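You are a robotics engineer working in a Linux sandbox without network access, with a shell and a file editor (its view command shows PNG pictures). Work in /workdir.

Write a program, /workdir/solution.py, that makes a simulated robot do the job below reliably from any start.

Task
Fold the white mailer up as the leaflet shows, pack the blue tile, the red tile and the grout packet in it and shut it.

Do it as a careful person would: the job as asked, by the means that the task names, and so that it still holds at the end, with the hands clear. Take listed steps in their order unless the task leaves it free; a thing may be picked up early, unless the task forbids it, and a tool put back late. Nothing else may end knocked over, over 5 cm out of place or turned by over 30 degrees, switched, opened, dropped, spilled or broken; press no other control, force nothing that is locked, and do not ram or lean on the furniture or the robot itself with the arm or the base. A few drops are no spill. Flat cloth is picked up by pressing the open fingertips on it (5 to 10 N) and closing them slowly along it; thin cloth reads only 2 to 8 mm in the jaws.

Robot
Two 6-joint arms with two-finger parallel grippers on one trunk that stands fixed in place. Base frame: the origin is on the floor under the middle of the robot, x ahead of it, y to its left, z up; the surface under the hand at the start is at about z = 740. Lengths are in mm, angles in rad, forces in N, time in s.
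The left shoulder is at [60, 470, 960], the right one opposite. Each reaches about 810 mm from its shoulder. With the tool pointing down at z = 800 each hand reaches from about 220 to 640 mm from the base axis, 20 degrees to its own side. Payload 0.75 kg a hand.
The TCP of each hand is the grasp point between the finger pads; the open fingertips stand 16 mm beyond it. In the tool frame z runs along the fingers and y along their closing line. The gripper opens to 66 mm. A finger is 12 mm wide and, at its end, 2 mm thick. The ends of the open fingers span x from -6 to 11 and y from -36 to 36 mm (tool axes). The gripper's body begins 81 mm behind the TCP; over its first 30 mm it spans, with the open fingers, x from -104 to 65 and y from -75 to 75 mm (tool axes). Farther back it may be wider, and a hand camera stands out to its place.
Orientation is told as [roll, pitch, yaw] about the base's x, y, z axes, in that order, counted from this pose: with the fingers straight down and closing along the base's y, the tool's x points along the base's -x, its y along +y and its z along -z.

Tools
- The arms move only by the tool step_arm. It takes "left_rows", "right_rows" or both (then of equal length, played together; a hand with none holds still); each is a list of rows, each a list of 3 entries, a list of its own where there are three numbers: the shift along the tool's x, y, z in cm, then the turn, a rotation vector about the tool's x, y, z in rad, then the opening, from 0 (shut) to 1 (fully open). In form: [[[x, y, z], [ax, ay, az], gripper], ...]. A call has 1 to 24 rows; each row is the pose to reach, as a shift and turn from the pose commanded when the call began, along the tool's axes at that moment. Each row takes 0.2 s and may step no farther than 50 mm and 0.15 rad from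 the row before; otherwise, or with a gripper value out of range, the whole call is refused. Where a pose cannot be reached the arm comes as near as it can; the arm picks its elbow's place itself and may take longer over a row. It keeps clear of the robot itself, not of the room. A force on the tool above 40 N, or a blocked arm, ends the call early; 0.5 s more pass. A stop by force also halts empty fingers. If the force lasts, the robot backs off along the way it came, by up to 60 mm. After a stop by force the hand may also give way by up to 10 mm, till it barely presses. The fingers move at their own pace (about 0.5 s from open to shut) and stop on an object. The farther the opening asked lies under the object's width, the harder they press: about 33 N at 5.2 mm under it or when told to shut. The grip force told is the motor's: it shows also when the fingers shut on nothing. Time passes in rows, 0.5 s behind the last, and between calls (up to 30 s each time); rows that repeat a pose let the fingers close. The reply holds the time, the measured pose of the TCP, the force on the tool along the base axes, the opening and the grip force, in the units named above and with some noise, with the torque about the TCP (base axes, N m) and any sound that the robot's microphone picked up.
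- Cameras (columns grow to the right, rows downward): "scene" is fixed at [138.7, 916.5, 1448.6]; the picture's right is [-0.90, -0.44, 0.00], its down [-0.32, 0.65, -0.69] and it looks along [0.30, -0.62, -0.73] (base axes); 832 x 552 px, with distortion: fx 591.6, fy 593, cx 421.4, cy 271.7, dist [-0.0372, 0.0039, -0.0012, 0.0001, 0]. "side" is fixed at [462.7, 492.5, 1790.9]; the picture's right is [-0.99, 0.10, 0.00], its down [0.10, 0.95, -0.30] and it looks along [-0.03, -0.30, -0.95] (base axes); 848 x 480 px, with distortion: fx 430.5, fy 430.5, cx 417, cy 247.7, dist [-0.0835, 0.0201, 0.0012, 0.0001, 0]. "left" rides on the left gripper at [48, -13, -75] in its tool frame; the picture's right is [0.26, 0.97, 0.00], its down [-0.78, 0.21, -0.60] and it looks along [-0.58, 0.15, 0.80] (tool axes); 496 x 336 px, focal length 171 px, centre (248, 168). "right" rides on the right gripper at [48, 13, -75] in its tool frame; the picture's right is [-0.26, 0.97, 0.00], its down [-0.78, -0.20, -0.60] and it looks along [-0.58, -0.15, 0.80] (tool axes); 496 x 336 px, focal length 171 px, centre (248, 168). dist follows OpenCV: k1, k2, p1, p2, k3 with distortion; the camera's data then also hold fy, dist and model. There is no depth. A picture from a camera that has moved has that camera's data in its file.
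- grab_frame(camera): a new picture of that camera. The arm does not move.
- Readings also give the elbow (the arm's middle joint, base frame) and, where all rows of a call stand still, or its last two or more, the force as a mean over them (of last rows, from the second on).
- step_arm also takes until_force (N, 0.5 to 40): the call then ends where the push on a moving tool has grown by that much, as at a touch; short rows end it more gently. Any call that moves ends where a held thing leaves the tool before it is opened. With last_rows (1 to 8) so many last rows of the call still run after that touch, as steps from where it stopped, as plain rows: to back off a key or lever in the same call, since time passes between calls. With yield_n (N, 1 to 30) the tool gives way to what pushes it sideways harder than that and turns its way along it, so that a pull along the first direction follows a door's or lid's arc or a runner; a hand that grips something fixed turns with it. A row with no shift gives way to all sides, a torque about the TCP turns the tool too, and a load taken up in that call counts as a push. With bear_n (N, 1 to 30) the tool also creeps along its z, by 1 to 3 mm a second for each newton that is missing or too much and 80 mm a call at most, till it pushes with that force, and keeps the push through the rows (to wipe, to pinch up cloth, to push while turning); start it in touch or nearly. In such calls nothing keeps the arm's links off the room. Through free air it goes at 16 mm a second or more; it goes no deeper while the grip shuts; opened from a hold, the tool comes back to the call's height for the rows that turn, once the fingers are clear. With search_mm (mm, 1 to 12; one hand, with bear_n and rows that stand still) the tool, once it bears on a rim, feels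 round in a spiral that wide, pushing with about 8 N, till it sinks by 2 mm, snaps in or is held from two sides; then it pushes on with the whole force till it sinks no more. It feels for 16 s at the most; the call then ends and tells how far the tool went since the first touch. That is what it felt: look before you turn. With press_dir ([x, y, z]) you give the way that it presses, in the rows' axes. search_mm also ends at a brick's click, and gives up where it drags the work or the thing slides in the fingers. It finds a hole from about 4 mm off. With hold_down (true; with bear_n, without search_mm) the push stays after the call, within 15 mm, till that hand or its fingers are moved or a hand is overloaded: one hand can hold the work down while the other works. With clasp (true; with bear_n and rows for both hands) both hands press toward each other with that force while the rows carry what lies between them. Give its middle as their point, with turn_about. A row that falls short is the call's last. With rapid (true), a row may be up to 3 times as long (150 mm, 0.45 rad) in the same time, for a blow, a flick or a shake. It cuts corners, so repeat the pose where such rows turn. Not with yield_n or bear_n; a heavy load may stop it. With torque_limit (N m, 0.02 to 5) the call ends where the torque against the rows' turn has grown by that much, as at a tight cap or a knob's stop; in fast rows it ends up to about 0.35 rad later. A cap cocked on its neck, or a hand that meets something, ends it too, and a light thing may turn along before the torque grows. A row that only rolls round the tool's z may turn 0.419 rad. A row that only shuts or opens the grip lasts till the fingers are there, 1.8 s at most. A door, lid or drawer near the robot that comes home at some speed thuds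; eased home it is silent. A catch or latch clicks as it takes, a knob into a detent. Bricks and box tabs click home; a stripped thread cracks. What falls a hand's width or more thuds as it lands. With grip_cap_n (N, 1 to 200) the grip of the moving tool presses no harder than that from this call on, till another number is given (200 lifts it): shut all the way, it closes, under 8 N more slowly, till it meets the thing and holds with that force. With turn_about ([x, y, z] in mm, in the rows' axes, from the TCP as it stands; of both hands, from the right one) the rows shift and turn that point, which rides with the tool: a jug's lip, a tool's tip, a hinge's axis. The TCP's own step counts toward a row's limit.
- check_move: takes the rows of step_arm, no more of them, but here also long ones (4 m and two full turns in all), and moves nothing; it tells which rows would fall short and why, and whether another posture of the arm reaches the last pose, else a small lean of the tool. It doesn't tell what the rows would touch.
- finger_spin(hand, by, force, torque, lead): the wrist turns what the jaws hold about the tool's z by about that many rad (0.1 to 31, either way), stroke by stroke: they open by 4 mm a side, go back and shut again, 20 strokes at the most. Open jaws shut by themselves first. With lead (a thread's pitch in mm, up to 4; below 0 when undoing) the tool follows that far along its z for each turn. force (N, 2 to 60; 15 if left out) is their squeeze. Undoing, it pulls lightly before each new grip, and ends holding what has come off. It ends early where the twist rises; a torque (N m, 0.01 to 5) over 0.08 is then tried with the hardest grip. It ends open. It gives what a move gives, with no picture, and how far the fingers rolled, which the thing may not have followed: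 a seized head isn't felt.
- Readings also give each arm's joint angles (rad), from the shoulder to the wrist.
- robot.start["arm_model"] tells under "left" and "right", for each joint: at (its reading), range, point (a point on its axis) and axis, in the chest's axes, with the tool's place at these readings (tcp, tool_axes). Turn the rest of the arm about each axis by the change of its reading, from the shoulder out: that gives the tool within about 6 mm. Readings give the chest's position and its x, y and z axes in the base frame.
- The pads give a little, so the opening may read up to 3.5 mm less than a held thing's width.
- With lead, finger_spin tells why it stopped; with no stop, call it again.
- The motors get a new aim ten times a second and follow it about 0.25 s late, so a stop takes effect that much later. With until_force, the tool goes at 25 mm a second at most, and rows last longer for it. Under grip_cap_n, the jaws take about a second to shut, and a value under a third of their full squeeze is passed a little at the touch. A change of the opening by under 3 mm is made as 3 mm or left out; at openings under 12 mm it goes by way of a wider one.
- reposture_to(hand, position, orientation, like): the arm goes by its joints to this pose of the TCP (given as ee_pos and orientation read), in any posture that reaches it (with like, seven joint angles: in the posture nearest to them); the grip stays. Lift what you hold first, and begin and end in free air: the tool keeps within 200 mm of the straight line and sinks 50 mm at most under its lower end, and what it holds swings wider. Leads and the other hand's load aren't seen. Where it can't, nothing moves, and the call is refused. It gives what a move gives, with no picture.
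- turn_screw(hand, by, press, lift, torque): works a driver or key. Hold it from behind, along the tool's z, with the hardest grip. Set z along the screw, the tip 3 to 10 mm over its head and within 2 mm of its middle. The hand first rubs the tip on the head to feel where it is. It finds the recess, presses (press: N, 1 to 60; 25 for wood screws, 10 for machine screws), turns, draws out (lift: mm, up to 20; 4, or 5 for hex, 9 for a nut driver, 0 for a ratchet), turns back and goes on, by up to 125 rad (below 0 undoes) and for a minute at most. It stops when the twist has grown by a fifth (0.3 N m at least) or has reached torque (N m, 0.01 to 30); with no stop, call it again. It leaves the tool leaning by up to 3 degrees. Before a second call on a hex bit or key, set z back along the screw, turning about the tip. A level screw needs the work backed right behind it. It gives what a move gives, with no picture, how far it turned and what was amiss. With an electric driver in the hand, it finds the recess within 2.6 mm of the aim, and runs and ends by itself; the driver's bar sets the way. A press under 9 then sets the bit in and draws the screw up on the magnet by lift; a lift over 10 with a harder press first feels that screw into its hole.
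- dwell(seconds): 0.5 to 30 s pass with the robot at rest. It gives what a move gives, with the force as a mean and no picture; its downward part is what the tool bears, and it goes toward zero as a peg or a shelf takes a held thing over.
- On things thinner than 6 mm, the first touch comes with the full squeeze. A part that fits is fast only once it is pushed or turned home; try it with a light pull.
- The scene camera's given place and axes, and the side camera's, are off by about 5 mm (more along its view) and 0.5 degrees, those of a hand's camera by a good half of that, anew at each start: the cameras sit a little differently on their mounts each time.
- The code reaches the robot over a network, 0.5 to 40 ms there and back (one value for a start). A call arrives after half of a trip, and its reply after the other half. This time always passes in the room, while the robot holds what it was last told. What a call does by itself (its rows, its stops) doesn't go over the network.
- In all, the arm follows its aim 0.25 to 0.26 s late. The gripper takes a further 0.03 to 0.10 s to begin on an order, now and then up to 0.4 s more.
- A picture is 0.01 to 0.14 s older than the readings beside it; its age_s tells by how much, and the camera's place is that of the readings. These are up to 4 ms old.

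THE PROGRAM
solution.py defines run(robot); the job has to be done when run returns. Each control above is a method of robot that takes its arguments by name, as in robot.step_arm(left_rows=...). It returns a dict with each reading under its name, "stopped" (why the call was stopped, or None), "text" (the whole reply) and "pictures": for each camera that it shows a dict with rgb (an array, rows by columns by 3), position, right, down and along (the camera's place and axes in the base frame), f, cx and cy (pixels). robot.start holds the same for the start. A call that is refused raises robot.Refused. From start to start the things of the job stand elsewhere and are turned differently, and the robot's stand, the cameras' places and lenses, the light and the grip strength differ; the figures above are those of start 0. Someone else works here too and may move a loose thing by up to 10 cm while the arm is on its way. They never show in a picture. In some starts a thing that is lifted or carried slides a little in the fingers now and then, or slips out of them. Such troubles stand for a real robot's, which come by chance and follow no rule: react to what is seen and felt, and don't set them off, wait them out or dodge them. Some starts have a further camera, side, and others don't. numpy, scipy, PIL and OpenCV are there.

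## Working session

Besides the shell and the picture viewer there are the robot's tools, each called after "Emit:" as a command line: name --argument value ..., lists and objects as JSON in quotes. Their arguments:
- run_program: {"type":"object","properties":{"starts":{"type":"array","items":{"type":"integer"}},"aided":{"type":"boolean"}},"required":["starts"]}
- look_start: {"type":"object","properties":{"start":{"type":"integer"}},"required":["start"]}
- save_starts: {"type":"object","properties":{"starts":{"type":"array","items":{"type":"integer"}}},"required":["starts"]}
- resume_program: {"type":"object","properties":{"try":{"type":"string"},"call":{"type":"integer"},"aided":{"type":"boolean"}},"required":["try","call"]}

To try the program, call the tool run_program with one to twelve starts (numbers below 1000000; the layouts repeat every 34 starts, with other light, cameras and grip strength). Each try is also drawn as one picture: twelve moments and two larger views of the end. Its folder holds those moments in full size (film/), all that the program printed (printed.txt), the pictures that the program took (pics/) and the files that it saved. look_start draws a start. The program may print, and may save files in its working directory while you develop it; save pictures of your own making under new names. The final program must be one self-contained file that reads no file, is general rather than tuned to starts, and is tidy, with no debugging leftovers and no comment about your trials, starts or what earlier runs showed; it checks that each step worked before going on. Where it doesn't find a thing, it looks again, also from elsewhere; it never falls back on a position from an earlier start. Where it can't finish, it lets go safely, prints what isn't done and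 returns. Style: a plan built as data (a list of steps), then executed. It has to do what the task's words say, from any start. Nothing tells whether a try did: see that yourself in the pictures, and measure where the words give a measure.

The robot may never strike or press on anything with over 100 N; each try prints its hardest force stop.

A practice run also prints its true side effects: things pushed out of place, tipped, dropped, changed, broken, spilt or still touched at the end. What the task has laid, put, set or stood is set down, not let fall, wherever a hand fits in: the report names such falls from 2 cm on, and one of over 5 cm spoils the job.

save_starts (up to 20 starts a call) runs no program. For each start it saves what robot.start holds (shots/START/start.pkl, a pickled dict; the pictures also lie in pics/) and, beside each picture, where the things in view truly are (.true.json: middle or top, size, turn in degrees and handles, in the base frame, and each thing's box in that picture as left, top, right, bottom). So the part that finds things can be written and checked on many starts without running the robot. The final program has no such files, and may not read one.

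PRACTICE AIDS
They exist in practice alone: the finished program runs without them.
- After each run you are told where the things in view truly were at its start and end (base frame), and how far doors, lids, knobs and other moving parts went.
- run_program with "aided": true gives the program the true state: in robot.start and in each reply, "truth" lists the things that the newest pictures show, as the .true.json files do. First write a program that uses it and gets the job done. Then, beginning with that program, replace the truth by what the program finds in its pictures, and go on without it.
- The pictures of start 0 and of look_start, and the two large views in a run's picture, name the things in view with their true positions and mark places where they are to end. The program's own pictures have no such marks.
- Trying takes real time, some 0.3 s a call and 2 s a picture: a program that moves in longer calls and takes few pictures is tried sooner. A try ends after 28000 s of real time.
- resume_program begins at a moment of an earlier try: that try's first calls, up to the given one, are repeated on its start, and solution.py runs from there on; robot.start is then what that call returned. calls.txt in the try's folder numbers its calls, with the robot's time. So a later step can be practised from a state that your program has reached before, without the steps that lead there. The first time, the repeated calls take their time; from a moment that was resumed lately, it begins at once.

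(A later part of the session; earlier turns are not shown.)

```bash
cd /workdir/dev; cat core.py
```

```text
"""Folds a roll-end mailer from its flat blank, packs it and shuts it."""

import cv2
import numpy as np
from scipy.spatial.transform import Rotation

DEG = np.pi / 180
TABLE = 740.0

# ---------------------------------------------------------------- geometry


def turn(vector):
    return cv2.Rodrigues(np.array(vector, float))[0]


def turn_of(rotation):
    return Rotation.from_matrix(rotation).as_rotvec()


def about_y(angle):
    return turn([0, angle, 0])


def about_z(angle):
    return turn([0, 0, angle])


def pose(rotation=None, position=(0, 0, 0)):
    frame = np.eye(4)
    if rotation is not None:
        frame[:3, :3] = rotation
    frame[:3, 3] = position
    return frame


def inverse(frame):
    return pose(frame[:3, :3].T, -frame[:3, :3].T @ frame[:3, 3])


def place(frame, points):
    return np.asarray(points, float) @ frame[:3, :3].T + frame[:3, 3]


def nudge(twist, centre):
    """The motion that turns about a centre by twist[3:] and shifts it by twist[:3]."""
    rotation = turn(twist[3:])
    return pose(rotation, np.add(twist[:3], centre) - rotation @ centre)


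def unit(vectors):
    vectors = np.asarray(vectors, float)
    return vectors / np.maximum(np.linalg.norm(vectors, axis=-1, keepdims=True), 1e-9)


def dot(a, b):
    return (a * b).sum(-1)


def blend(a, b, share, point):
    """A pose between two others, with one point of the tool on a straight line."""
    rotation = a[:3, :3] @ turn(share * turn_of(a[:3, :3].T @ b[:3, :3]))
    return pose(rotation, (1 - share) * place(a, point) + share * place(b, point) - rotation @ point)


# -------------------------------------------------------------------- arms

DOWN = np.diag([-1.0, 1.0, -1.0])
TIP = np.array([3.0, 0.0, 16.0])
OPEN = 66.0
UPPER_ARM, ELBOW_SET, FOREARM, HAND = 305.85, 0.19595, 300.0, 199.74
LOWER = np.array([-3.054, -1.815, 0.035, -3.054, -1.832, -3.054])
UPPER = np.array([3.054, 1.221, 3.106, 3.054, 2.199, 3.054])
STIFFNESS = np.array([80.0, 265.0, 227.0, 78.0, 37.0, 10.4])
# Spread of an arm's errors: its foot, its joints' zeros, their give, the tool's seat.
ARM_SPREAD = np.r_[[4] * 3, [0.5 * DEG] * 3, np.array([0.7, 0.7, 1, 2.5, 2.5, 2.5]) * DEG,
                   [0.2] * 6, [0.7] * 3, [0.7 * DEG] * 3]
# Cuts through a finger: z, least x, greatest x and the outer face's y.
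FINGER = [(16, -1.8, 7.8, 2.3), (-10, -11.6, 13, 13.6), (-34, -20.6, 17.5, 23), (-44, -24.3, 24, 26),
          (-50, -25, 26, 27.2), (-56, -23.5, 24, 27.2), (-59, -19.6, 18.6, 27.2), (-81, -19.6, 18.6, 27.2)]
FINGER_EDGES = [((-2.92, 0.32, 12.95), (-24.67, 6.47, -45)), ((8.21, 3.44, 13.92), (13.04, 13.79, -10)),
                ((0.1, 0, 16), (5.9, 0, 16)), ((-19.48, 8, -61), (-19.48, 8, -72))]


def finger_cuts(opening, side):
    return [np.array([(x, side * (opening / 2 + y), z) for x in (least, most)
                      for y in (0.106 * (16 - max(z, -60)), outer)]) for z, least, most, outer in FINGER]


class Arm:
    """Kinematics of one arm, and a model of how its soft joints fall short."""

    def __init__(self, name, start):
        self.name = name
        self.shoulder = np.round(start["chest position"]) + start["arm_model"][name]["point"][1]
        self.q = np.array([0, 0, 1.5, 0, 1.5, 0])
        self.read(start)
        self.mount = inverse(self.forward(self.q)) @ camera_pose(start["pictures"][name])
        self.aim = self.q.copy()
        self.command = self.forward(self.q)
        self.heading = np.zeros(6)
        self.trim = np.zeros(6)
        self.opening = self.width

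    def read(self, reply):
        rotation = Rotation.from_euler("xyz", reply[self.name + "_orientation"]).as_matrix() @ DOWN
        self.q = self.solve(pose(rotation, reply[self.name + "_ee_pos"]), getattr(self, "aim", self.q))
        self.width = reply[self.name + "_gripper_width"]

    def links(self, q):
        """The tool's pose, and a point on and the direction of each joint's axis."""
        waist = about_z(q[0])
        elbow = self.shoulder + waist @ about_y(q[1] + ELBOW_SET)[:, 2] * UPPER_ARM
        forearm = waist @ about_y(q[1] + q[2])
        wrist = elbow + forearm[:, 2] * FOREARM
        rolled = forearm @ about_z(q[3])
        tool = rolled @ about_y(q[4]) @ about_z(q[5])
        return (pose(tool, wrist + tool[:, 2] * HAND),
                np.array([self.shoulder, self.shoulder, elbow, wrist, wrist, wrist]),
                np.array([waist[:, 2], waist[:, 1], waist[:, 1], forearm[:, 2], rolled[:, 1], tool[:, 2]]))

    def forward(self, q):
        return self.links(q)[0]

    def solve(self, tool, near):
        """Joint angles for a pose, with the wrist turned the way nearest to the given angles."""
        x, y, z = place(tool, [0, 0, -HAND]) - self.shoulder
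        reach = np.clip(np.sqrt(x * x + y * y + z * z), 20, UPPER_ARM + FOREARM - 1e-3)
        lift = np.arccos((UPPER_ARM ** 2 + reach ** 2 - FOREARM ** 2) / (2 * UPPER_ARM * reach))
        bend = np.arccos((reach ** 2 - UPPER_ARM ** 2 - FOREARM ** 2) / (2 * UPPER_ARM * FOREARM))
        arm = [np.arctan2(y, x), np.arctan2(np.hypot(x, y), z) - lift - ELBOW_SET, bend + ELBOW_SET]
        w = (about_z(arm[0]) @ about_y(arm[1] + arm[2])).T @ tool[:3, :3]
        options = [np.array(arm + [np.arctan2(s * w[1, 2], s * w[0, 2]), s * np.arccos(np.clip(w[2, 2], -1, 1)),
                                   np.arctan2(s * w[2, 1], -s * w[2, 0])]) for s in (1, -1)]
        return min(options, key=lambda q: np.abs(q - near).sum() + 9 * ((q < LOWER) | (q > UPPER))[3:].any())

    def jacobian(self, q, point=TIP):
        tool, points, axes = self.links(q)
        return np.vstack([np.cross(axes, place(tool, point) - points).T, axes.T])

    def droop(self, q):
        """How far the arm's weight would turn each joint against its stiffness."""
        tool, points, axes = self.links(q)
        torque = np.zeros(6)
        for mass, centre, joints in ((0.79, 0.25 * points[1] + 0.75 * points[2], 2),
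                                     (0.73, 0.38 * points[2] + 0.62 * points[3], 3),
                                     (0.71, place(tool, [-10, 0, -90]), 6)):
            lever = centre - points
            torque[:joints] += 9.81e-3 * mass * (axes[:, 1] * lever[:, 0] - axes[:, 0] * lever[:, 1])[:joints]
        return torque / STIFFNESS

    def shortfall(self, q, heading):
        """Command minus reading, for joints that last moved the given ways."""
        droop = self.droop(q)
        friction = np.array([0.0008, 0.001 + 0.48 * abs(droop[1]), 0.0065, 0.0025, 0.0025, 0.002])
        return heading * friction - droop * [0, 0.75, 0.5, 0.68, 0.2, 0.6]

    def true_pose(self, q, errors):
        tool = self.forward(q + errors[6:12] + errors[12:18] * self.droop(q))
        return nudge(errors[:6], self.shoulder) @ tool @ nudge(errors[18:], TIP)

    def error_jacobian(self, q):
        """How each of the arm's errors shifts and turns the fingertips."""
        tool = self.forward(q)
        joints = self.jacobian(q)
        foot = np.eye(6)
        foot[:3, 3:] = np.cross(np.eye(3), place(tool, TIP) - self.shoulder).T
        return np.hstack([foot, joints, joints * self.droop(q), np.kron(np.eye(2), tool[:3, :3])])

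    def joints_for(self, tool, errors, near):
        q = self.solve(inverse(nudge(errors[:6], self.shoulder)) @ tool @ inverse(nudge(errors[18:], TIP)), near)
        return q - errors[6:12] - errors[12:18] * self.droop(q)


# ---------------------------------------------------------------- pictures


def camera_pose(picture):
    u, _, v = np.linalg.svd(np.c_[picture["right"], picture["down"], picture["along"]])
    return pose(u @ v, picture["position"])


def project(picture, camera, points):
    local = (np.asarray(points, float) - camera[:3, 3]) @ camera[:3, :3]
    depth = np.maximum(local[..., 2], 1e-3)
    x, y = local[..., 0] / depth, local[..., 1] / depth
    if "dist" in picture:
        k1, k2, p1, p2, k3 = picture["dist"]
        r = np.minimum(x * x + y * y, 2.5)
        x, y = x * k + 2 * p1 * x * y + p2 * (r + 2 * x * x), y * k + p1 * (r + 2 * y * y) + 2 * p2 * x * y
    pixels = np.stack([picture["cx"] + picture["f"] * x, picture["cy"] + picture.get("fy", picture["f"]) * y], -1)
    return np.clip(pixels - 0.5, -2e4, 2e4)


def in_frame(picture, pixels, margin=3):
    size = np.array(picture["rgb"].shape[1::-1])
    return ((pixels > margin) & (pixels < size - 1 - margin)).all(-1)


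def lookup(image, pixels):
    pixels = pixels.astype(np.float32)
    return cv2.remap(image, pixels[..., 0], pixels[..., 1], cv2.INTER_LINEAR, borderMode=cv2.BORDER_REPLICATE)


def hull_mask(picture, camera, solids, grow):
    """The pixels that a set of convex solids cover."""
    mask = np.zeros(picture["rgb"].shape[:2], np.uint8)
    for corners in solids:
        if ((corners - camera[:3, 3]) @ camera[:3, 2]).min() > 1:
            cv2.fillConvexPoly(mask, cv2.convexHull(project(picture, camera, corners).round().astype(np.int32)), 1)
    return cv2.dilate(mask, cv2.getStructuringElement(cv2.MORPH_ELLIPSE, (2 * grow + 1,) * 2)) > 0


FALLING, STEP, GROOVE = range(3)


def edge_strength(grey, pixels, normals, kinds, reach):
    """Offsets along each normal, and how much the picture there looks like that kind of edge."""
    offsets = np.arange(-reach - 2, reach + 2.01, 0.5)
    along = normals[:, None, ::-1] * [-1.5, 1.5]
    across = pixels[:, None] + offsets[:, None] * normals[:, None]
    profile = sum(lookup(grey, across + k * along) for k in (-1, 0, 1)) / 600
    fall = profile[:, 2:-6] - profile[:, 6:-2]
    groove = np.minimum(profile[:, :-8], profile[:, 8:]) - profile[:, 4:-4]
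    return offsets[4:-4], np.choose(kinds[:, None], [fall, np.abs(fall), groove])


def edge_candidates(grey, pixels, normals, kinds, reach):
    """For each point the offsets of the three likeliest edges, and their weights."""
    offsets, strength = edge_strength(grey, pixels, normals, kinds, reach)
    before, here, after = strength[:, :-2], strength[:, 1:-1], strength[:, 2:]
    peak = (here >= before) & (here > after)
    fine = 0.25 * (before - after) / np.minimum(before - 2 * here + after, -1e-6)
    least = np.where(kinds == FALLING, 0.05, 0.02)[:, None]
    weight = peak * np.clip((here - least) / (2.5 * least), 0, 1) * np.where(kinds == FALLING, 1, 0.6)[:, None]
    best = np.argsort(-weight - 1e-3 * here, 1)[:, :3]
    return np.take_along_axis(offsets[1:-1] + fine * peak, best, 1), np.take_along_axis(weight, best, 1)


def robust_step(jacobian, offsets, weights, information, pull, reach):
    """One round of fitting to edge candidates under a Gaussian prior."""
    step = np.zeros(len(pull))
    rows = np.arange(len(offsets))
    for scale in np.geomspace(0.8 * reach, max(reach / 5, 0.8), 6):
        miss = offsets - (jacobian @ step)[:, None]
        fit = weights / (1 + (miss / scale) ** 2) ** 2
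        best = fit.argmax(1)
        weight = fit[rows, best] / (1.5 * scale) ** 2
        normal = jacobian.T @ (jacobian * weight[:, None]) + information
        step = np.linalg.solve(normal, jacobian.T @ (weight * offsets[rows, best]) + pull)
    return step, normal, (np.abs(miss[rows, best]) < 1.3) & (weights[rows, best] > 0)


def seat_camera(mount, pictures, opening):
    """Where a hand's camera truly sits, from the fingers' edges in its pictures."""
    picture = pictures[0]
    grey = np.mean([p["rgb"].mean(2) for p in pictures], 0).astype(np.float32)
    ends = np.array([(np.add(edge, [0, opening / 2, 0]) * [1, side, 1]) for edge in FINGER_EDGES for side in (1, -1)])
    points = np.concatenate([np.linspace(a, b, 12) for a, b in ends])
    tangents = np.repeat(unit(ends[:, 1] - ends[:, 0]), 12, 0)
    information = np.diag(1 / np.r_[[4.0] * 3, [0.5 * DEG] * 3] ** 2)

    def edges(camera):
        pixels = project(picture, camera, points)
        return pixels, unit(project(picture, camera, points + tangents) - pixels)[:, ::-1] * [1, -1]

    def refine(twist):
        for reach in (12, 8, 6, 4, 3, 2):
            camera = nudge(twist, mount[:3, 3]) @ mount
            pixels, normals = edges(camera)
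            offsets, weights = edge_candidates(grey, pixels, normals, np.full(len(points), STEP), reach)
            slope = np.stack([dot(project(picture, camera, points + 0.1 * e) - pixels, normals) * 10
                              for e in np.eye(3)], 1)
            step, _, good = robust_step(-np.c_[slope, np.cross(points - camera[:3, 3], slope)], offsets,
                                        weights * in_frame(picture, pixels)[:, None], information,
                                        -information @ twist, reach)
            twist = twist + step
        strength = edge_strength(grey, pixels, normals, np.full(len(points), STEP), 0.5)[1].max(1)
        return (good * np.minimum(strength, 0.2)).sum(), twist

    guesses = [np.array([x, y, z, 0, 0, 0.0]) for x in (-3, 0, 3) for y in (-3, 0, 3) for z in (-3, 0, 3)]
    return nudge(max(map(refine, guesses), key=lambda fit: fit[0])[1], mount[:3, 3]) @ mount


# ------------------------------------------------------------------ mailer
# The mailer's frame: u along the floor to the right, v towards the lid, w up from the table.

CARD = 1.6
HALF_LENGTH, HALF_WIDTH, HEIGHT = 95.75, 61.0, 68.0
EAR_HINGE, WING_HINGE, LID_LENGTH = 93.4, 87.5, 119.2
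SIDES = {"right": 1, "left": -1}
ENDS = {"front": -1, "back": 1}


def cut_blank():
    """Each panel's parent, a point on its crease, the crease's direction and its outline."""
    def mirrored(outline, u, v=1):
        return [(u * a, v * b) for a, b in outline]

    def whole(half):
        return half + mirrored(half, -1)[::-1]

    panels = {
        "floor": (None, None, None, whole([(95.75, -61), (95.75, 61)])),
        "front": ("floor", (0, -61), (-1, 0), whole([(93.4, -61), (93.4, -129), (10.5, -129), (8.5, -122.8),
                                                     (3.5, -119)])),
        "back": ("floor", (0, 61), (1, 0), whole([(93.4, 61), (93.4, 129)])),
        "lid": ("back", (0, 129), (1, 0), whole([(87.5, 129), (87.5, 248.2)])),
        "tuck": ("lid", (0, 248.2), (1, 0), whole([(83.7, 248.2), (83.7, 289), (80.8, 300), (72.5, 308.8),
                                                   (61, 312)]))}
    outer = [(95.75, -61.7), (163.8, -61.7), (163.8, 61.7), (95.75, 61.7)]
    rim = [(163.8, -59.3), (168.7, -59.2), (168.7, 59.2), (163.8, 59.3)]
    inner = [(168.7, -59.2), (235, -55.8), (235, -44.5), (236.6, -43), (236.6, -22), (235, -20.5)]
    inner += mirrored(inner, 1, -1)[::-1]
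    wing = [(87.5, 131.5), (96, 131.8), (107, 135.5), (116, 141.5), (126, 150.5), (138, 166.5), (147.6, 182),
            (147.6, 223), (87.5, 244.3)]
    ear = [(93.4, 63), (147, 63.3), (150.6, 68), (150.6, 111.7), (125, 125.3), (93.4, 127.5)]
    for side, s in SIDES.items():
        for name, parent, outline in (("outer", "floor", outer), ("rim", side + " outer", rim),
                                      ("inner", side + " rim", inner), ("wing", "lid", wing),
< truncated lines 322-418 >
...ndex, 0].round().astype(int)]]
    points, pixels, distance, sort = points[index], pixels[index], distance[index], MARK_SORT[index]
    aside = unit(aside[index]) * np.where(dot(aside, outward)[index] < 0, -1, 1)[:, None]
    keep = np.ones(len(index), bool)
    for k in (-1, 0, 1):
        shares = cast(frames, eye, points + k * aside * np.maximum(2.5 * distance / picture["f"], 2.5)[:, None])
        shares[MARK_PANEL[index], np.arange(len(index))] = np.inf
        behind = (shares.min(0) - 1) * distance
        keep &= behind > (-9 if k else -2.5)
    backdrop = np.abs(dot(frames[shares.argmin(0), :3, 2], axes[index, :, 2]))
    flatness = np.array([0] + [panels[name][:3, 2] @ panels[PANELS[name][0]][:3, 2] for name in CREASES])
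    on_card = (sort == CUT) & np.isfinite(behind)
    keep &= ~(on_card & (behind < 12) & (backdrop > 0.9)) & ~((sort == FOLD) & (flatness[MARK_PANEL[index]] > 0.85))
    kinds = np.where(sort == SLOT, GROOVE, np.where(on_card | (sort == FOLD), STEP, FALLING))
    along = project(picture, camera, points + tangents[index]) - pixels
    normals = unit(along)[:, ::-1] * [1, -1]
    normals *= np.sign(dot(project(picture, camera, points + aside) - pixels, normals))[:, None]
    weights = np.minimum(1.25 * np.linalg.norm(along, axis=1), 1)
    return tuple(a[keep] for a in (index, points, pixels, normals, kinds, weights))


class View:
    """A picture, with the joint angles of the arm that took it and what the robot hides in it."""

    def __init__(self, name, picture, q, hidden):
        self.name, self.picture, self.q, self.hidden = name, picture, q, hidden
        self.grey = cv2.GaussianBlur(picture["rgb"][:, :, 1:].mean(2).astype(np.float32), (0, 0), 0.6)


class Belief:
    """A Gaussian estimate of the mailer's place and creases, and of the arms' and cameras' errors."""

    PARTS = {"left": slice(22, 46), "right": slice(46, 70), "scene": slice(70, 76), "side": slice(76, 82)}

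    def __init__(self, arms):
        self.arms = arms
        self.mean = np.zeros(82)
        self.mean[2] = TABLE
        fixed_camera = np.r_[[6] * 3, [0.6 * DEG] * 3]
        self.cov = np.diag(np.r_[[0.02] * 3, [1e-4] * 19, ARM_SPREAD, ARM_SPREAD, fixed_camera, fixed_camera] ** 2)
        self.seen = self.matched = np.zeros(len(NAMES))

    def base(self, mean=None):
        x = self.mean if mean is None else mean
        return pose(turn([x[3], x[4], 0]) @ about_z(x[5]), x[:3])

    def angles(self, mean=None):
        return dict(zip(CREASES, (self.mean if mean is None else mean)[6:22] / DEG))

    def panels(self, mean=None):
        return unfold(self.base(mean), self.angles(mean))

    def errors(self, hand):
        return self.mean[self.PARTS[hand]]

    def reset(self, index, value, spread):
        if value is not None:
            self.mean[index] = value
        self.cov[index, :] = self.cov[:, index] = 0
        self.cov[index, index] = spread ** 2

    def expect(self, crease, angle=None, spread=5.0):
        self.reset(6 + CREASES.index(crease), None if angle is None else angle * DEG, spread * DEG)

    def spread(self, crease):
        return np.sqrt(np.diag(self.cov)[6 + CREASES.index(crease)]) / DEG

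    def shake(self, shift, degrees):
        """Allows for the mailer having slid over the table."""
        self.cov[[0, 1, 5], [0, 1, 5]] += np.array([shift, shift, degrees * DEG]) ** 2

    def camera(self, view, mean=None, wobble=np.zeros(6)):
        """A view's true camera pose, and the point that its errors turn about."""
        errors = (self.mean if mean is None else mean)[self.PARTS[view.name]]
        if view.q is None:
            centre = view.picture["position"]
            return nudge(errors + wobble, centre) @ camera_pose(view.picture), centre
        arm = self.arms[view.name]
        tool = arm.true_pose(view.q, errors)
        return nudge(wobble, place(tool, TIP)) @ tool @ arm.mount, place(tool, TIP)

    def fit(self, views, reaches=(10, 7, 5, 3.5, 2.5, 2.5), learn=False, guess=None, wobble=1.0):
        """Updates the estimate from the mailer's edges in some views; with learn, the errors too."""
        free = np.r_[np.arange(82 if learn else 22), 82 + np.arange(6 * len(views))]
        prior = np.r_[self.mean, np.zeros(6 * len(views))]
        cov = np.diag(np.r_[np.zeros(82), np.tile([0.4] * 3 + [0.15 * DEG] * 3, len(views)) * wobble] ** 2)
        cov[:82, :82] = self.cov
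        information = np.linalg.inv(cov[np.ix_(free, free)])
        x = prior.copy()
        if guess is not None:
            x[:len(guess)] = guess
        for reach in reaches:
            panels = self.panels(x)
            pivots = np.array([place(panels[name], [*PANELS[name][1], 0]) for name in CREASES])
            axes = np.array([panels[name][:3, :2] @ PANELS[name][2] for name in CREASES])
            found = []
            for k, view in enumerate(views):
                own = slice(82 + 6 * k, 88 + 6 * k)
                camera, centre = self.camera(view, x, x[own])
                index, points, pixels, normals, kinds, density = visible_marks(view, camera, panels)
                if not len(index):
                    continue
                offsets, weights = edge_candidates(view.grey, pixels, normals, kinds, reach)
                slope = np.stack([dot(project(view.picture, camera, points + 0.1 * e) - pixels, normals) * 10
                                  for e in np.eye(3)], 1)
                jacobian = np.zeros((len(index), len(x)))
                jacobian[:, :6] = np.c_[slope, np.cross(points - x[:3], slope)]
                jacobian[:, 6:22] = (np.cross(points, slope) @ axes.T - slope @ np.cross(axes, pivots).T) \
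                    * CARRIED_BY[MARK_PANEL[index]]
                jacobian[:, own] = -np.c_[slope, np.cross(points - centre, slope)]
                jacobian[:, self.PARTS[view.name]] = jacobian[:, own] @ (
                    np.eye(6) if view.q is None else self.arms[view.name].error_jacobian(view.q))
                found.append((jacobian[:, free], offsets, weights * density[:, None], MARK_PANEL[index]))
            if not found:
                self.seen = self.matched = np.zeros(len(NAMES))
                return 0.0
            jacobian, offsets, weights, owners = map(np.concatenate, zip(*found))
            step, normal, good = robust_step(jacobian, offsets, weights, information,
                                             information @ (prior - x)[free], reach)
            x[free] += step
        count = 82 if learn else 22
        self.mean, self.wobble = x[:82], x[82:].reshape(-1, 6)
        self.cov[:count, :] = self.cov[:, :count] = 0
        self.cov[:count, :count] = np.linalg.inv(normal)[:count, :count]
        self.seen = np.bincount(owners, minlength=len(NAMES))
        self.matched = np.bincount(owners[good], minlength=len(NAMES))
        return good.mean()


# ------------------------------------------------------------------- robot


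class Failure(Exception):
    """A step could not be done."""


class Rig:
    """The robot, moved by where its fingertips truly are."""

    def __init__(self, robot):
        self.robot = robot
        self.arms = {name: Arm(name, robot.start) for name in ("left", "right")}
        self.fixed = [name for name in ("scene", "side") if name in robot.start["pictures"]]
        self.belief = Belief(self.arms)

    def read(self, reply):
        for arm in self.arms.values():
            arm.read(reply)

    def tool(self, hand):
        return self.arms[hand].true_pose(self.arms[hand].q, self.belief.errors(hand))

    def aimed(self, hand):
        return self.arms[hand].true_pose(self.arms[hand].aim, self.belief.errors(hand))

    def anchor(self, hand, lift=10):
        """Commands an absolute pose, so that the commanded pose is known exactly."""
        arm = self.arms[hand]
        arm.command = pose(None, [0, 0, lift]) @ arm.forward(arm.q)
        arm.aim = arm.solve(arm.command, arm.q)
        self.read(self.robot.reposture_to(
            hand=hand, position=arm.command[:3, 3].tolist(),
            orientation=Rotation.from_matrix(arm.command[:3, :3] @ DOWN).as_euler("xyz").tolist()))

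    def solids(self, hand):
        """Convex solids that hold the hand and its arm."""
        arm, tool = self.arms[hand], self.tool(hand)
        parts = []
        for side in (1, -1):
            cuts = finger_cuts(arm.width, side)
            parts += [place(tool, np.r_[a, b]) for a, b in zip(cuts, cuts[1:])]
        cube = np.array([(x, y, z) for x in (-1, 1) for y in (-1, 1) for z in (-1, 1)])
        body = [place(tool, cube * half + centre) for centre, half in (
            ((-8, 0, -96), (32, 80, 17)), ((-8, 0, -160), (36, 42, 55)), ((-75, 0, -115), (40, 26, 30)),
            ((42, 0, -84), (26, 28, 16)))]
        joints = arm.links(arm.q)[1]
        return parts, body + [np.r_[cube * 38 + a, cube * 38 + b] for a, b in zip(joints[1:3], joints[2:4])]

    def view(self, name):
        picture = self.robot.grab_frame(camera=name)["pictures"][name]
        view = View(name, picture, self.arms[name].q.copy() if name in self.arms else None, None)
        solids = []
        for hand in self.arms:
            fingers, body = self.solids(hand)
            solids += fingers if hand == name else fingers + body
        view.hidden = hull_mask(picture, self.belief.camera(view)[0], solids, 5)
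        return view

    def line(self, hand, targets, speed=30.0, point=TIP):
        """Rows of joint angles and opening that lead straight through (pose, opening) targets."""
        arm, errors = self.arms[hand], self.belief.errors(hand)
        rows, start, q, opening = [], self.aimed(hand), arm.aim, arm.opening
        for target, wanted in targets:
            opening = opening if wanted is None else wanted
            count = max(np.linalg.norm(place(target, point) - place(start, point)) / speed,
                        np.linalg.norm(turn_of(start[:3, :3].T @ target[:3, :3])) / min(0.13, speed / 60), 0.5)
            for share in np.linspace(0, 1, int(np.ceil(count)) + 1)[1:]:
                q = arm.joints_for(blend(start, target, share, point), errors, q)
                rows.append((q, opening))
            start = target
        return rows

    def play(self, plans, push=None, **options):
        """Runs rows of joint angles, commanding past them by what the joints will fall short."""
        length = max(map(len, plans.values()))
        commands = {hand: [] for hand in plans}
        last = {hand: self.arms[hand].solve(self.arms[hand].command, self.arms[hand].aim) for hand in plans}
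        for k in range(length):
            goals, pieces = {}, 1
            for hand, rows in plans.items():
                arm = self.arms[hand]
                q, arm.opening = rows[min(k, len(rows) - 1)]
                if (q < LOWER).any() or (q > UPPER).any():
                    raise Failure(f"the {hand} arm cannot reach that far")
                arm.heading = np.clip(arm.heading + (q - arm.aim) / 0.001, -1, 1)
                arm.trim *= np.exp(-np.abs(q - arm.aim) / 0.1)
                arm.aim = q
                goals[hand] = q + arm.shortfall(q, arm.heading) + arm.trim
                if push and hand in push:
                    goals[hand] = goals[hand] + 1e-3 * np.asarray(push[hand]) @ arm.jacobian(q)[:3] / STIFFNESS
                step = inverse(arm.forward(last[hand])) @ arm.forward(goals[hand])
                pieces = max(pieces, np.linalg.norm(step[:3, 3]) / 45, np.linalg.norm(turn_of(step[:3, :3])) / 0.14,
                             np.abs(goals[hand] - last[hand]).max() / 0.2)
            for hand, goal in goals.items():
                arm = self.arms[hand]
                commands[hand] += [(arm.forward(q), arm.opening)
                                   for q in np.linspace(last[hand], goal, int(np.ceil(pieces)) + 1)[1:]]
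            last = goals
        for first in range(0, len(next(iter(commands.values()))), 24):
            rows = {}
            for hand in plans:
                arm, chunk = self.arms[hand], commands[hand][first:first + 24]
                steps = [(inverse(arm.command) @ command, opening) for command, opening in chunk]
                rows[hand + "_rows"] = [[(step[:3, 3] / 10).tolist(), turn_of(step[:3, :3]).tolist(),
                                         float(np.clip(opening / OPEN, 0, 1))] for step, opening in steps]
                arm.command = chunk[-1][0]
            reply = self.robot.step_arm(**rows, **options)
            self.read(reply)
            if reply["stopped"]:
                for hand in plans:
                    arm = self.arms[hand]
                    arm.aim, arm.command = arm.q.copy(), arm.forward(arm.q)
                raise Failure("a move was stopped: " + reply["stopped"])

    def move(self, hand, targets, opening=None, speed=30.0, point=TIP, rest=0, push=None, **options):
        if isinstance(targets, np.ndarray):
            targets = [targets]
        rows = self.line(hand, [t if isinstance(t, tuple) else (t, opening) for t in targets], speed, point)
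        self.play({hand: rows + rows[-1:] * rest}, None if push is None else {hand: push}, **options)

    def travel(self, hand, target, opening=None, rest=0, near=None):
        arm = self.arms[hand]
        goal = arm.joints_for(target, self.belief.errors(hand), np.array([0, 0, 1.5, 0, 1.5, 0]) if near is None else near)
        count = int(np.abs(goal - arm.aim).max() / 0.1) + 1
        rows = []
        ends = [place(arm.forward(q), TIP) for q in (arm.aim, goal)]
        for q, tip in zip(np.linspace(arm.aim, goal, count + 1)[1:], np.linspace(*ends, count + 1)[1:]):
            for _ in range(3):
                sunk = max(tip[2] - place(arm.forward(q), TIP)[2], 0)
                q[1] += sunk / arm.jacobian(q)[2, 1]
            rows.append((q, arm.opening if opening is None else opening))
        self.play({hand: rows + rows[-1:] * rest})

    def grip(self, hand, opening, **options):
        self.play({hand: [(self.arms[hand].aim, opening)]}, **options)

    def miss(self, hand, point=TIP):
        return place(self.aimed(hand), point) - place(self.tool(hand), point)

    def settle(self, hand, tolerance=0.8, tries=3):
        """Trims the command, in free air, until the fingertips are where they were aimed."""
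        arm = self.arms[hand]
        for _ in range(tries):
            if np.linalg.norm(self.miss(hand)) < tolerance:
                return
            error = arm.aim - arm.q
            arm.heading = np.where(np.abs(error) > 0.0015, np.sign(error), arm.heading)
            arm.trim += 0.8 * error
            self.grip(hand, arm.opening)


def hand_pose(base, position, pointing, closing, point=TIP):
    """The tool's pose from where a point of it lies, where it points and its y axis, all in a frame."""
    z = unit(pointing)
    y = unit(closing - z * np.dot(closing, z))
    rotation = np.c_[np.cross(y, z), y, z]
    return base @ pose(rotation, position - rotation @ point)
```

```bash
cd /workdir/dev; cat harness.py common.py exp.py dry.py; cat ../last
```

```text
import pickle,glob,copy,traceback,time
from core import *
import core
np.set_printoptions(precision=1,suppress=True,linewidth=200)
LONG={'front wall':'front','back wall':'back','lid':'lid','tuck flap':'tuck'}
for s in SIDES: LONG.update({f'{s} outer wall':f'{s} outer',f'{s} wall top':f'{s} rim',f'{s} inner wall':f'{s} inner',f'{s} lid wing':f'{s} wing',f'{s} front ear':f'{s} front ear',f'{s} back ear':f'{s} back ear'})
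def short(n): return ''.join(w[0] for w in n.split()) if ' ' in n else n[:1].upper()
def fmt(a,lo=.5): return ' '.join(f'{short(k)}={a[k]:.0f}' for k in CREASES if k in a and abs(a[k])>lo)
class Proxy:
    """counts calls and remembers the truth of practice runs"""
    def __init__(s,robot):
        s.rb=robot; s.start=robot.start; s.Refused=robot.Refused; s.n=0; s.th={}; s.f=open('log.txt','w'); s.log=[]; s.marks={}; s.r=robot.start; s.note(s.r); s.t0=time.time()
    def note(s,r): s.fresh={t['name']:t for t in r.get('truth',[])}; s.th.update(s.fresh)
    def p(s,*a): print(*a,file=s.f,flush=True)
    def __getattr__(s,name):
        if name.startswith('_'): raise AttributeError(name)
        def call(**k):
            r=getattr(s.rb,name)(**k); s.n+=1; s.note(r)
            if name!='grab_frame' and 'left_ee_pos' in r: s.r=r
            for l in r['text'].split('\n'):
                if not l.startswith(('left_','right_','chest','time_s','taken','left joints','right joints','stops so')): s.p('  >',s.n,l)
            return r
        return call
    def angles(s,fresh=True): return {LONG[n[13:]]:t['now'] for n,t in (s.fresh if fresh else s.th).items() if n[13:] in LONG}
H=None
def say(*a): H.p(H.n,*a)
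def truth():
    m=H.th.get('white mailer')
    return '' if m is None else '| T %d %d %d %d t%d '%(*m['centre'],m['yaw'],m['tilt'])+fmt(H.angles())
def st(rig,tag='',hand='left',point=TIP):
    B=rig.belief.base()
    say(tag,'at',place(inverse(B),place(rig.tool(hand),point)),'miss',rig.miss(hand,point)@B[:3,:3],'g',rig.arms[hand].width,truth())
def est(rig,tag=''):
    b=rig.belief; say(tag,'E %.0f %.0f %.1f'%(*b.mean[:2],b.mean[5]/DEG),fmt(b.angles()),'(%d/%d)'%(b.matched.sum(),b.seen.sum()),truth())
def keep(rig,v,tag=''):
    H.log.append(dict(n=H.n,tag=tag,cam=v.name,pic=v.picture,q=v.q,hidden=np.packbits(v.hidden),C=rig.belief.camera(v)[0],mean=rig.belief.mean.copy(),th=dict(H.th),fresh=list(H.fresh),tools={h:(rig.tool(h),rig.arms[h].width) for h in rig.arms})); return v
def snap(rig,cam,tag=''): return keep(rig,rig.view(cam),tag)
def mark(rig,name):
    r=rig.robot; rig.robot=None; H.marks[name]=(H.n,H.r['time_s'],pickle.dumps(rig),dict(H.th)); rig.robot=r; say('MARK',name,'t=%.0f real %.0f'%(H.r['time_s'],time.time()-H.t0))
def resumed(robot):
    """the saved state that belongs to the moment this run resumes from"""
    if robot.start['time_s']<.5: return None,None
    best=None
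    for f in sorted(glob.glob('/workdir/runs/*/marks.pkl')):
        for name,(n,t,blob,th) in pickle.load(open(f,'rb')).items():
            if abs(t-robot.start['time_s'])<3:
                try: rig=pickle.loads(blob)
                except Exception: continue
                d=sum(np.linalg.norm(a.forward(a.q)[:3,3]-robot.start[h+'_ee_pos']) for h,a in rig.arms.items())+abs(t-robot.start['time_s'])*3
                if best is None or d<=best[0]: best=(d,name,n,rig,th,f)
    d,name,H.n,rig,th,f=best; H.th={**th,**H.th}; rig.robot=H; say('resumed',f[14:-10],name,round(d,1)); rig.read(robot.start); return rig,name
def session(robot,main):
    global H
    H=Proxy(robot)
    try: main(H,*resumed(robot))
    except Exception: H.p(traceback.format_exc()[-900:])
    finally:
        pickle.dump(H.log,open('log.pkl','wb')); pickle.dump(H.marks,open('marks.pkl','wb'))
def overlay(e,mean=None,sc=1.,C=None):
    p=e['pic']; im=cv2.resize(p['rgb'][:,:,::-1],None,fx=sc,fy=sc,interpolation=cv2.INTER_CUBIC); b=Belief(None)
    i,X,px,n,kind,w=visible_marks(viewof(e),e['C'] if C is None else C,b.panels(e['mean'] if mean is None else mean))
    for q,k in zip(px,kind): cv2.circle(im,tuple(int(a) for a in ((q+.5)*sc-.5)*16),16,[(0,0,255),(0,200,0),(0,255,255)][k],-1,cv2.LINE_AA,4)
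    return im
def viewof(e):
    s=e['pic']['rgb'].shape[:2]; return View(e['cam'],e['pic'],e['q'],np.unpackbits(e['hidden'])[:s[0]*s[1]].reshape(s)>0)
def tile(ims,cols,name='a'):
    ims=ims+[ims[0]*0]*(-len(ims)%cols); cv2.imwrite(f'/workdir/view/{name}.png',np.vstack([np.hstack(ims[i:i+cols]) for i in range(0,len(ims),cols)]))
def load(run,what='log'): return pickle.load(open(glob.glob(f'/workdir/runs/{run:03d}_*')[0]+f'/{what}.pkl','rb'))
from harness import *
import harness
def lean(tilt,az): return np.array([np.sin(tilt*DEG)*np.cos(az*DEG),np.sin(tilt*DEG)*np.sin(az*DEG),-np.cos(tilt*DEG)])
def tool_at(p,tilt,az,spin):
    R=turn(np.array([np.sin(az*DEG),-np.cos(az*DEG),0])*tilt*DEG)@about_z(spin*DEG)@DOWN; return pose(R,p-R@TIP)
def calibrate(H):
    rig=Rig(H); b=rig.belief
    for h in rig.arms: rig.anchor(h)
    m=H.th['white mailer']; b.reset(0,m['centre'][0],.5); b.reset(1,m['centre'][1],.5); b.reset(5,m['yaw']*DEG,.3*DEG); B=b.base()
    for hand,other,park,spots in (('left','right',[300,-250,1000],[((0,0,150),0,0,0),((0,120,90),20,180,80),((80,0,70),35,-90,-60),((-120,30,60),35,90,60),((0,-20,60),35,180,-130),((-150,0,50),45,-90,-90),((0,60,60),10,0,20)]),
                           ('right','left',[350,620,1000],[((200,0,150),30,60,60),((170,0,80),45,70,120),((170,0,80),45,40,0),((200,0,50),40,90,70)])):
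        rig.travel(other,pose(DOWN,park)); views=[]
        for p,t,a,s in spots:
            rig.travel(hand,tool_at(place(B,p),t,a,s),rest=2); views.append(rig.view(hand))
        arm=rig.arms[hand]; m0=arm.mount; arm.mount=seat_camera(m0,[v.picture for v in views],arm.width); say('mount',arm.mount[:3,3]-m0[:3,3],turn_of(arm.mount[:3,:3]@m0[:3,:3].T)/DEG)
        say([int(100*b.fit([v],(24,16,12,8,6,4,3,2.5),True)) for v in views],b.errors(hand)[:3],b.errors(hand)[3:12]/DEG)
    rig.travel('right',pose(DOWN,[300,-250,1000]))
    say([round(b.fit([rig.view(c)],(16,12,8,6,4,3,2.5),True),2) for c in rig.fixed]); rig.move('left',pose(DOWN,[380,420,900]),speed=40); est(rig); mark(rig,'cal')
    return rig

def sync(H,rig,look='left'):
    b=rig.belief; m=H.th['white mailer']; b.reset(0,m['centre'][0],1.5); b.reset(1,m['centre'][1],1.5); b.reset(5,m['yaw']*DEG,.7*DEG)
    for k,v in H.angles(False).items(): b.expect(k,v,.3)
    if look: b.fit([rig.view(look)],(5,3,2.5))
def on_panel(b,name,uv,pointing,sign=1,point=TIP,w=0,**ang):
    a=b.angles(); a.update({k.replace('_',' '):v for k,v in ang.items()})
    return hand_pose(unfold(b.base(),a)[name],[*uv,w],pointing,np.array([0,0,sign*1.]),point)
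from common import *
def run(robot): session(robot,main)
def main(H,rig,at):
    if rig is None: rig=calibrate(H)
    b=rig.belief; B=b.base()
    IN=np.array([3,-29,16.])
    P=lambda w,t=0: hand_pose(b.base(),[-87.5,200,w],lean(t,0),[-1,0,0],IN)
    rig.travel('left',P(60),66); sync(H,rig); rig.move('left',[P(10,1.4),P(0,1.4)],speed=5); rig.move('left',P(0,1.4),push=[0,0,-4])
    rig.move('left',P(0,1.4),56,push=[0,0,-4])
    for t in (25,52):
        rig.move('left',P(0,-t),speed=4,push=[0,0,-3],point=IN); snap(rig,'left'); st(rig,'roll',point=IN)
    rig.grip('left',66); rig.move('left',[P(70,-52),P(70,30)]); snap(rig,'left'); st(rig,'free')
    for goal in (70,90,120,150):
        sync(H,rig); a=max(b.angles()['left wing'],20)
        G=lambda a,d=0: on_panel(b,'left wing',(-135-d,200),[np.cos(max(0,35-a)*DEG),0,-np.sin(max(0,35-a)*DEG)],-1,left_wing=a)
        rig.move('left',G(a,30),30); rig.move('left',G(a),speed=10); rig.grip('left',0)
        rig.move('left',[G(x) for x in np.linspace(a,goal,int(abs(goal-a)/5)+2)]); st(rig,'held')
        rig.grip('left',66); rig.move('left',G(goal,40)); snap(rig,'left'); st(rig,'free'); H.dwell(seconds=5); st(rig,'5s')
    H.dwell(seconds=25); st(rig,'30s');  H.dwell(seconds=30); st(rig,'60s')
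"""kinematic stand-in for the robot: catches reach and code errors"""
import sys,os,json; sys.path.insert(0,'/workdir/dev')
from harness import *
class Mock:
    class Refused(Exception): pass
    def __init__(s,n):
        s.start=pickle.load(open(f'/workdir/shots/{n}/start.pkl','rb')); th={}
        for f in glob.glob(f'/workdir/shots/{n}/pics/*.true.json'):
            for t in json.load(open(f))['things']: th[t['name']]=t
        s.start['truth']=list(th.values()); s.r=dict(s.start,text=''); s.C={}
    def put(s,h,M): s.C[h]=M; s.r[h+'_ee_pos']=list(M[:3,3]); s.r[h+'_orientation']=list(Rotation.from_matrix(M[:3,:3]@DOWN).as_euler('xyz'))
    def reposture_to(s,hand,position,orientation,**k): s.put(hand,pose(Rotation.from_euler('xyz',orientation).as_matrix()@DOWN,position)); return dict(s.r)
    def step_arm(s,**k):
        for h in ('left','right'):
            if h+'_rows' in k:
                a=k[h+'_rows'][-1]; s.put(h,s.C[h]@pose(turn(a[1]),np.array(a[0])*10)); s.r[h+'_gripper_width']=a[2]*66; n=len(k[h+'_rows'])
        s.r['time_s']+=.5+.2*n; return dict(s.r)
    def dwell(s,seconds): return dict(s.r)
    def grab_frame(s,camera): p=s.start['pictures'][camera]; return dict(s.r,pictures={camera:dict(p,rgb=p['rgb']*0)})
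if __name__=='__main__':
    os.makedirs('/tmp/dry',exist_ok=True); os.chdir('/tmp/dry'); import exp
    m=Mock(int(sys.argv[1]))
    if len(sys.argv)>2:
        n,t,blob,th=load(int(sys.argv[2]),'marks')[sys.argv[3]]; rig=pickle.loads(blob); print('call',n)
        for h,a in rig.arms.items(): m.put(h,a.forward(a.q)); m.C[h]=a.command
        m.r['time_s']=t; m.r['truth']=list(th.values()); m.start=dict(m.r)
    exp.run(m); L=open('log.txt').read(); print(L[L.find('File "')-2:] if 'File "' in L else 'dry ok t=%.0f'%m.r['time_s'])
#!/bin/bash
d=$(ls -d /workdir/runs/* | tail -1); date +%H:%M; cat $d/log.txt | cut -c1-220 | tail -${N:-60}; python3 /workdir/dev/sheet.py - "$@"
```

```bash
cd /workdir/dev; sed -n 318,422p core.py; cat sheet.py
```

```text
    ear = [(93.4, 63), (147, 63.3), (150.6, 68), (150.6, 111.7), (125, 125.3), (93.4, 127.5)]
    for side, s in SIDES.items():
        for name, parent, outline in (("outer", "floor", outer), ("rim", side + " outer", rim),
                                      ("inner", side + " rim", inner), ("wing", "lid", wing),
                                      ("front ear", "front", mirrored(ear, 1, -1)), ("back ear", "back", ear)):
            panels[f"{side} {name}"] = (parent, (s * outline[0][0], 0), (0, -s), mirrored(outline, s))
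    return panels


PANELS = cut_blank()
NAMES = list(PANELS)
CREASES = NAMES[1:]


def lineage(name):
    return [] if name == "floor" else [name] + lineage(PANELS[name][0])


CARRIED_BY = np.array([[crease in lineage(name) for crease in CREASES] for name in NAMES])


def draw_blank():
    chart = np.zeros((1000, 1000), np.uint8)
    for index, name in enumerate(NAMES):
        cv2.fillPoly(chart, [np.round(np.add(PANELS[name][3], [250, 150]) * 32).astype(np.int32)], index + 1, shift=4)
    return chart.astype(np.int8) - 1


CHART = draw_blank()


def panel_at(points):
    """Which panel lies at these points of the flat blank (-1 for none)."""
    cells = np.clip(np.round((points + [250, 150]) * 2), 0, 999).astype(int)
    return CHART[cells[..., 1], cells[..., 0]]


CUT, FOLD, SLOT, SLOT_END = range(4)


def mark_blank():
    """Points along the blank's edges: their panel, place, tangent, outward direction and sort."""
    marks = []
    for index, name in enumerate(NAMES):
        outline = np.array(PANELS[name][3], float)
        sense = np.sign(cv2.contourArea(outline.astype(np.float32), True))
        for a, b in zip(outline, np.roll(outline, -1, 0)):
            count = int(np.linalg.norm(b - a) / 4.95)
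            tangent = unit(b - a)
            outward = sense * tangent[::-1] * [1, -1]
            for k in range(count):
                point = a + (k + 0.5) / count * (b - a)
                beyond = panel_at(point + 2.2 * outward)
                neighbour = NAMES[beyond] if beyond >= 0 else ""
                if not neighbour or PANELS[neighbour][0] != name:
                    marks.append((index, *point, 0, *tangent, 0, *outward, 0,
                                  FOLD if neighbour == PANELS[name][0] else CUT))
    for u in (-91.2, 91.2):
        for s in (-1, 1):
            marks += [(0, u, s * v, 0, 0, 1, 0, 1, 0, 0, SLOT) for v in (23, 28, 33, 38, 42)]
            marks += [(0, u, s * v, 0, 1, 0, 0, 0, s * k, 0, SLOT_END) for v, k in ((19.7, 1), (45, -1))]
    marks = np.array(marks)
    return marks[:, 0].astype(int), marks[:, 1:4], marks[:, 4:7], marks[:, 7:10], marks[:, 10].astype(int)


MARK_PANEL, MARK_POINT, MARK_TANGENT, MARK_OUTWARD, MARK_SORT = mark_blank()


def unfold(base, angles):
    """Each panel's frame (which carries the flat blank's coordinates) for crease angles in degrees."""
    frames = {"floor": base @ pose(None, [0, 0, CARD / 2])}
    for name in CREASES:
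        parent, pivot, axis, _ = PANELS[name]
        angle = angles.get(name, 0) * DEG
        frames[name] = frames[parent] @ nudge([0, 0, 0, axis[0] * angle, axis[1] * angle, 0], [*pivot, 0])
    return frames


def cast(frames, eye, targets):
    """Where the rays from the eye meet each panel, as a share of the way to their targets."""
    origin = np.einsum("pji,pj->pi", frames[:, :3, :3], eye - frames[:, :3, 3])[:, None]
    rays = (targets - eye) @ frames[:, :3, :3]
    share = -origin[..., 2] / np.where(np.abs(rays[..., 2]) < 1e-9, 1e-9, rays[..., 2])
    hit = panel_at(origin[..., :2] + share[..., None] * rays[..., :2]) == np.arange(len(frames))[:, None]
    return np.where(hit & (share > 0), share, np.inf)


def visible_marks(view, camera, panels):
    """The marks that a view shows: index, place, pixel, normal in the picture, kind of edge and weight."""
    picture, eye = view.picture, camera[:3, 3]
    frames = np.array([panels[name] for name in NAMES])
    axes = frames[MARK_PANEL, :3, :3]
    points, tangents, outward = (np.einsum("nij,nj->ni", axes, v) for v in (MARK_POINT, MARK_TANGENT, MARK_OUTWARD))
    points = points + frames[MARK_PANEL, :3, 3]
    distance = np.linalg.norm(points - eye, axis=1)
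    rays = (points - eye) / distance[:, None]
    points -= CARD / 2 * axes[:, :, 2] * np.sign(dot(axes[:, :, 2], rays))[:, None]
    aside = np.cross(tangents, rays)
    pixels = project(picture, camera, points)
    index = np.nonzero((rays @ camera[:3, 2] > 0.35) & in_frame(picture, pixels) & (dot(aside, aside) > 0.06))[0]
    index = index[~view.hidden[pixels[index, 1].round().astype(int), pixels[index, 0].round().astype(int)]]
    points, pixels, distance, sort = points[index], pixels[index], distance[index], MARK_SORT[index]
    aside = unit(aside[index]) * np.where(dot(aside, outward)[index] < 0, -1, 1)[:, None]
    keep = np.ones(len(index), bool)
    for k in (-1, 0, 1):
import sys,glob,pickle,cv2,numpy as np
# sheet.py [run] [cols] [scale] [idx list]
run=sys.argv[1] if len(sys.argv)>1 and sys.argv[1]!='-' else sorted(glob.glob('/workdir/runs/*'))[-1]
if run.isdigit(): run=glob.glob(f'/workdir/runs/{int(run):03d}_*')[0]
cols=int(sys.argv[2]) if len(sys.argv)>2 else 4; sc=float(sys.argv[3]) if len(sys.argv)>3 else .8
L=pickle.load(open(run+'/log.pkl','rb'))
if len(sys.argv)>4: L=[L[i] for i in eval(sys.argv[4]) if i<len(L)]
ims=[]
for e in L:
    im=cv2.resize(e['pic']['rgb'][:,:,::-1],(int(496*sc),int(336*sc)),interpolation=cv2.INTER_AREA if sc<1 else cv2.INTER_CUBIC)
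    cv2.putText(im,f"{e['n']} {e['tag']}",(4,16),0,.55,(0,255,255),2); ims.append(im)
ims+=[ims[0]*0]*(-len(ims)%cols)
cv2.imwrite('/workdir/view/sheet.png',np.vstack([np.hstack(ims[i:i+cols]) for i in range(0,len(ims),cols)]))
```

View /workdir/start0/pics/000_scene.png

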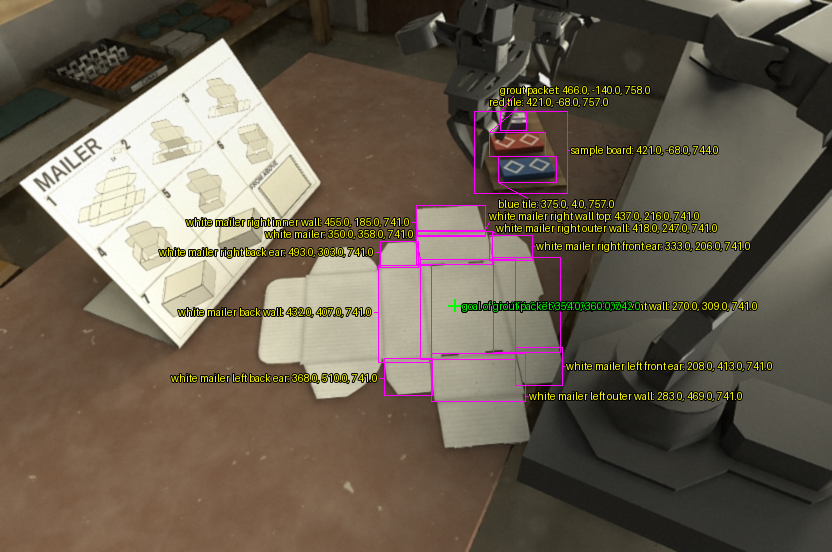

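```bash
cd /workdir; cat runs/010_start1/log.txt; ls runs/010_start1; cat shots/1/pics/000_side.true.json | head -c 2500
```

```text
36 resumed 008_start1 cal 0.6
43 roll at [-87.7 200.7   2.6] miss [ 0.2 -0.7 -2.6] g 56.8 | T 390 321 741 -91 t0 lw=26
Traceback (most recent call last):
  File "/workdir/dev/harness.py", line 55, in session
    try: main(H,*resumed(robot))
         ~~~~^^^^^^^^^^^^^^^^^^^
  File "/workdir/dev/exp.py", line 11, in main
    rig.move('left',P(0,-t),speed=4,push=[0,0,-3],point=IN); snap(rig,'left'); st(rig,'roll',point=IN)
    ~~~~~~~~^^^^^^^^^^^^^^^^^^^^^^^^^^^^^^^^^^^^^^^^^^^^^^^
  File "/workdir/dev/core.py", line 666, in move
    self.play({hand: rows + rows[-1:] * rest}, None if push is None else {hand: push}, **options)
    ~~~~~~~~~^^^^^^^^^^^^^^^^^^^^^^^^^^^^^^^^^^^^^^^^^^^^^^^^^^^^^^^^^^^^^^^^^^^^^^^^^^^^^^^^^^^^
  File "/workdir/dev/core.py", line 631, in play
    raise Failure(f"the {hand} arm cannot reach that far")
core.Failure: the left arm cannot reach that far

calls.txt
film
film.png
log.pkl
log.txt
marks.pkl
pics
printed.txt
solution.py
{"time_s": 0.0, "things": [{"name": "white mailer", "centre": [390.0, 321.0, 741.0], "size": [191.0, 122.0, 2.0], "yaw": -90.0, "tilt": 0, "foot_top_z": [740.0, 742.0], "box": [337, 295, 441, 376]}, {"name": "blue tile", "centre": [459.0, 5.0, 757.0], "size": [100.0, 50.0, 16.0], "yaw": -127.0, "tilt": 0, "foot_top_z": [749.0, 765.0], "box": [458, 208, 503, 231]}, {"name": "white mailer inside", "top": [394.0, 321.0, 742.0], "size": [152.0, 96.0], "yaw": -90.0}, {"name": "red tile", "centre": [525.0, -48.0, 757.0], "size": [100.0, 50.0, 16.0], "yaw": -127.0, "tilt": 0, "foot_top_z": [749.0, 765.0], "box": [458, 175, 502, 197]}, {"name": "grout packet", "centre": [591.0, -101.0, 758.0], "size":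 [70.0, 45.0, 18.0], "yaw": -132.0, "tilt": 0, "foot_top_z": [749.0, 767.0], "box": [464, 143, 494, 164]}, {"name": "white mailer front wall", "centre": [296.0, 321.0, 741.0], "moves": "turns", "axis": [0.01, 1.0, 0.0], "pivot": [329.0, 321.0, 741.0], "now": 0.0, "shut_open": [90.0, 0.0], "box": [371, 323, 460, 401]}, {"name": "white mailer right outer wall", "centre": [390.0, 191.0, 741.0], "moves": "turns", "axis": [-1.0, 0.01, 0.0], "pivot": [390.0, 225.0, 741.0], "now": 0.0, "shut_open": [90.0, 0.0], "box": [427, 265, 465, 323]}, {"name": "white mailer back wall", "centre": [486.0, 320.0, 741.0], "moves": "turns", "axis": [-0.01, -1.0, 0.0], "pivot": [451.0, 321.0, 741.0], "now": -0.0, "shut_open": [90.0, 0.0], "box": [321, 266, 387, 331]}, {"name": "white mailer right front ear", "centre": [296.0, 201.0, 741.0], "handles": [[300.0, 179.0, 741.0]], "moves": "turns", "axis": [-1.0, 0.01, 0.0], "pivot": [294.0, 228.0, 741.0], "now": -0.0, "shut_open": [90.0, 0.0], "box": [441, 309, 474, 347]}, {"name": "white mailer right back ear", "centre": [483.0, 200.0, 741.0], "handles": [[479.0, 178.0, 741.0]], "moves": "turns", "axis": [-1.0, 0.01, 0.0], "pivot": [485.0, 227.0, 741.0], "now": 0.0, "shut_open": [90.0, 0.0]}, {"name": "white mailer right wall top", "centre": [390.0, 155.0, 741.0], "moves": "turns", "axis": [-1.0, 0.01, 0.0], "pivot": [390.0, 157.0, 741.0], "now": 0.0, "shut_open": [90.0, 0.0], "box": [433, 263, 466, 303]}, {"name": "white mailer left outer wall", "centre": [391.0, 451.0, 741.0], "moves": "turns", "axis": [1.0, -0.01, 0.0], "pivot": [391.0, 417.0, 741.0], "now": -0.0, "shut_open": [90.0, 0.0], "box": [311, 332, 370, 397]}, {"name": "white mailer right inner wall", "centre": [389.0, 119.0, 741.0], "handles": [[389.0, 93.0, 741.0]], "moves": "turn
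```

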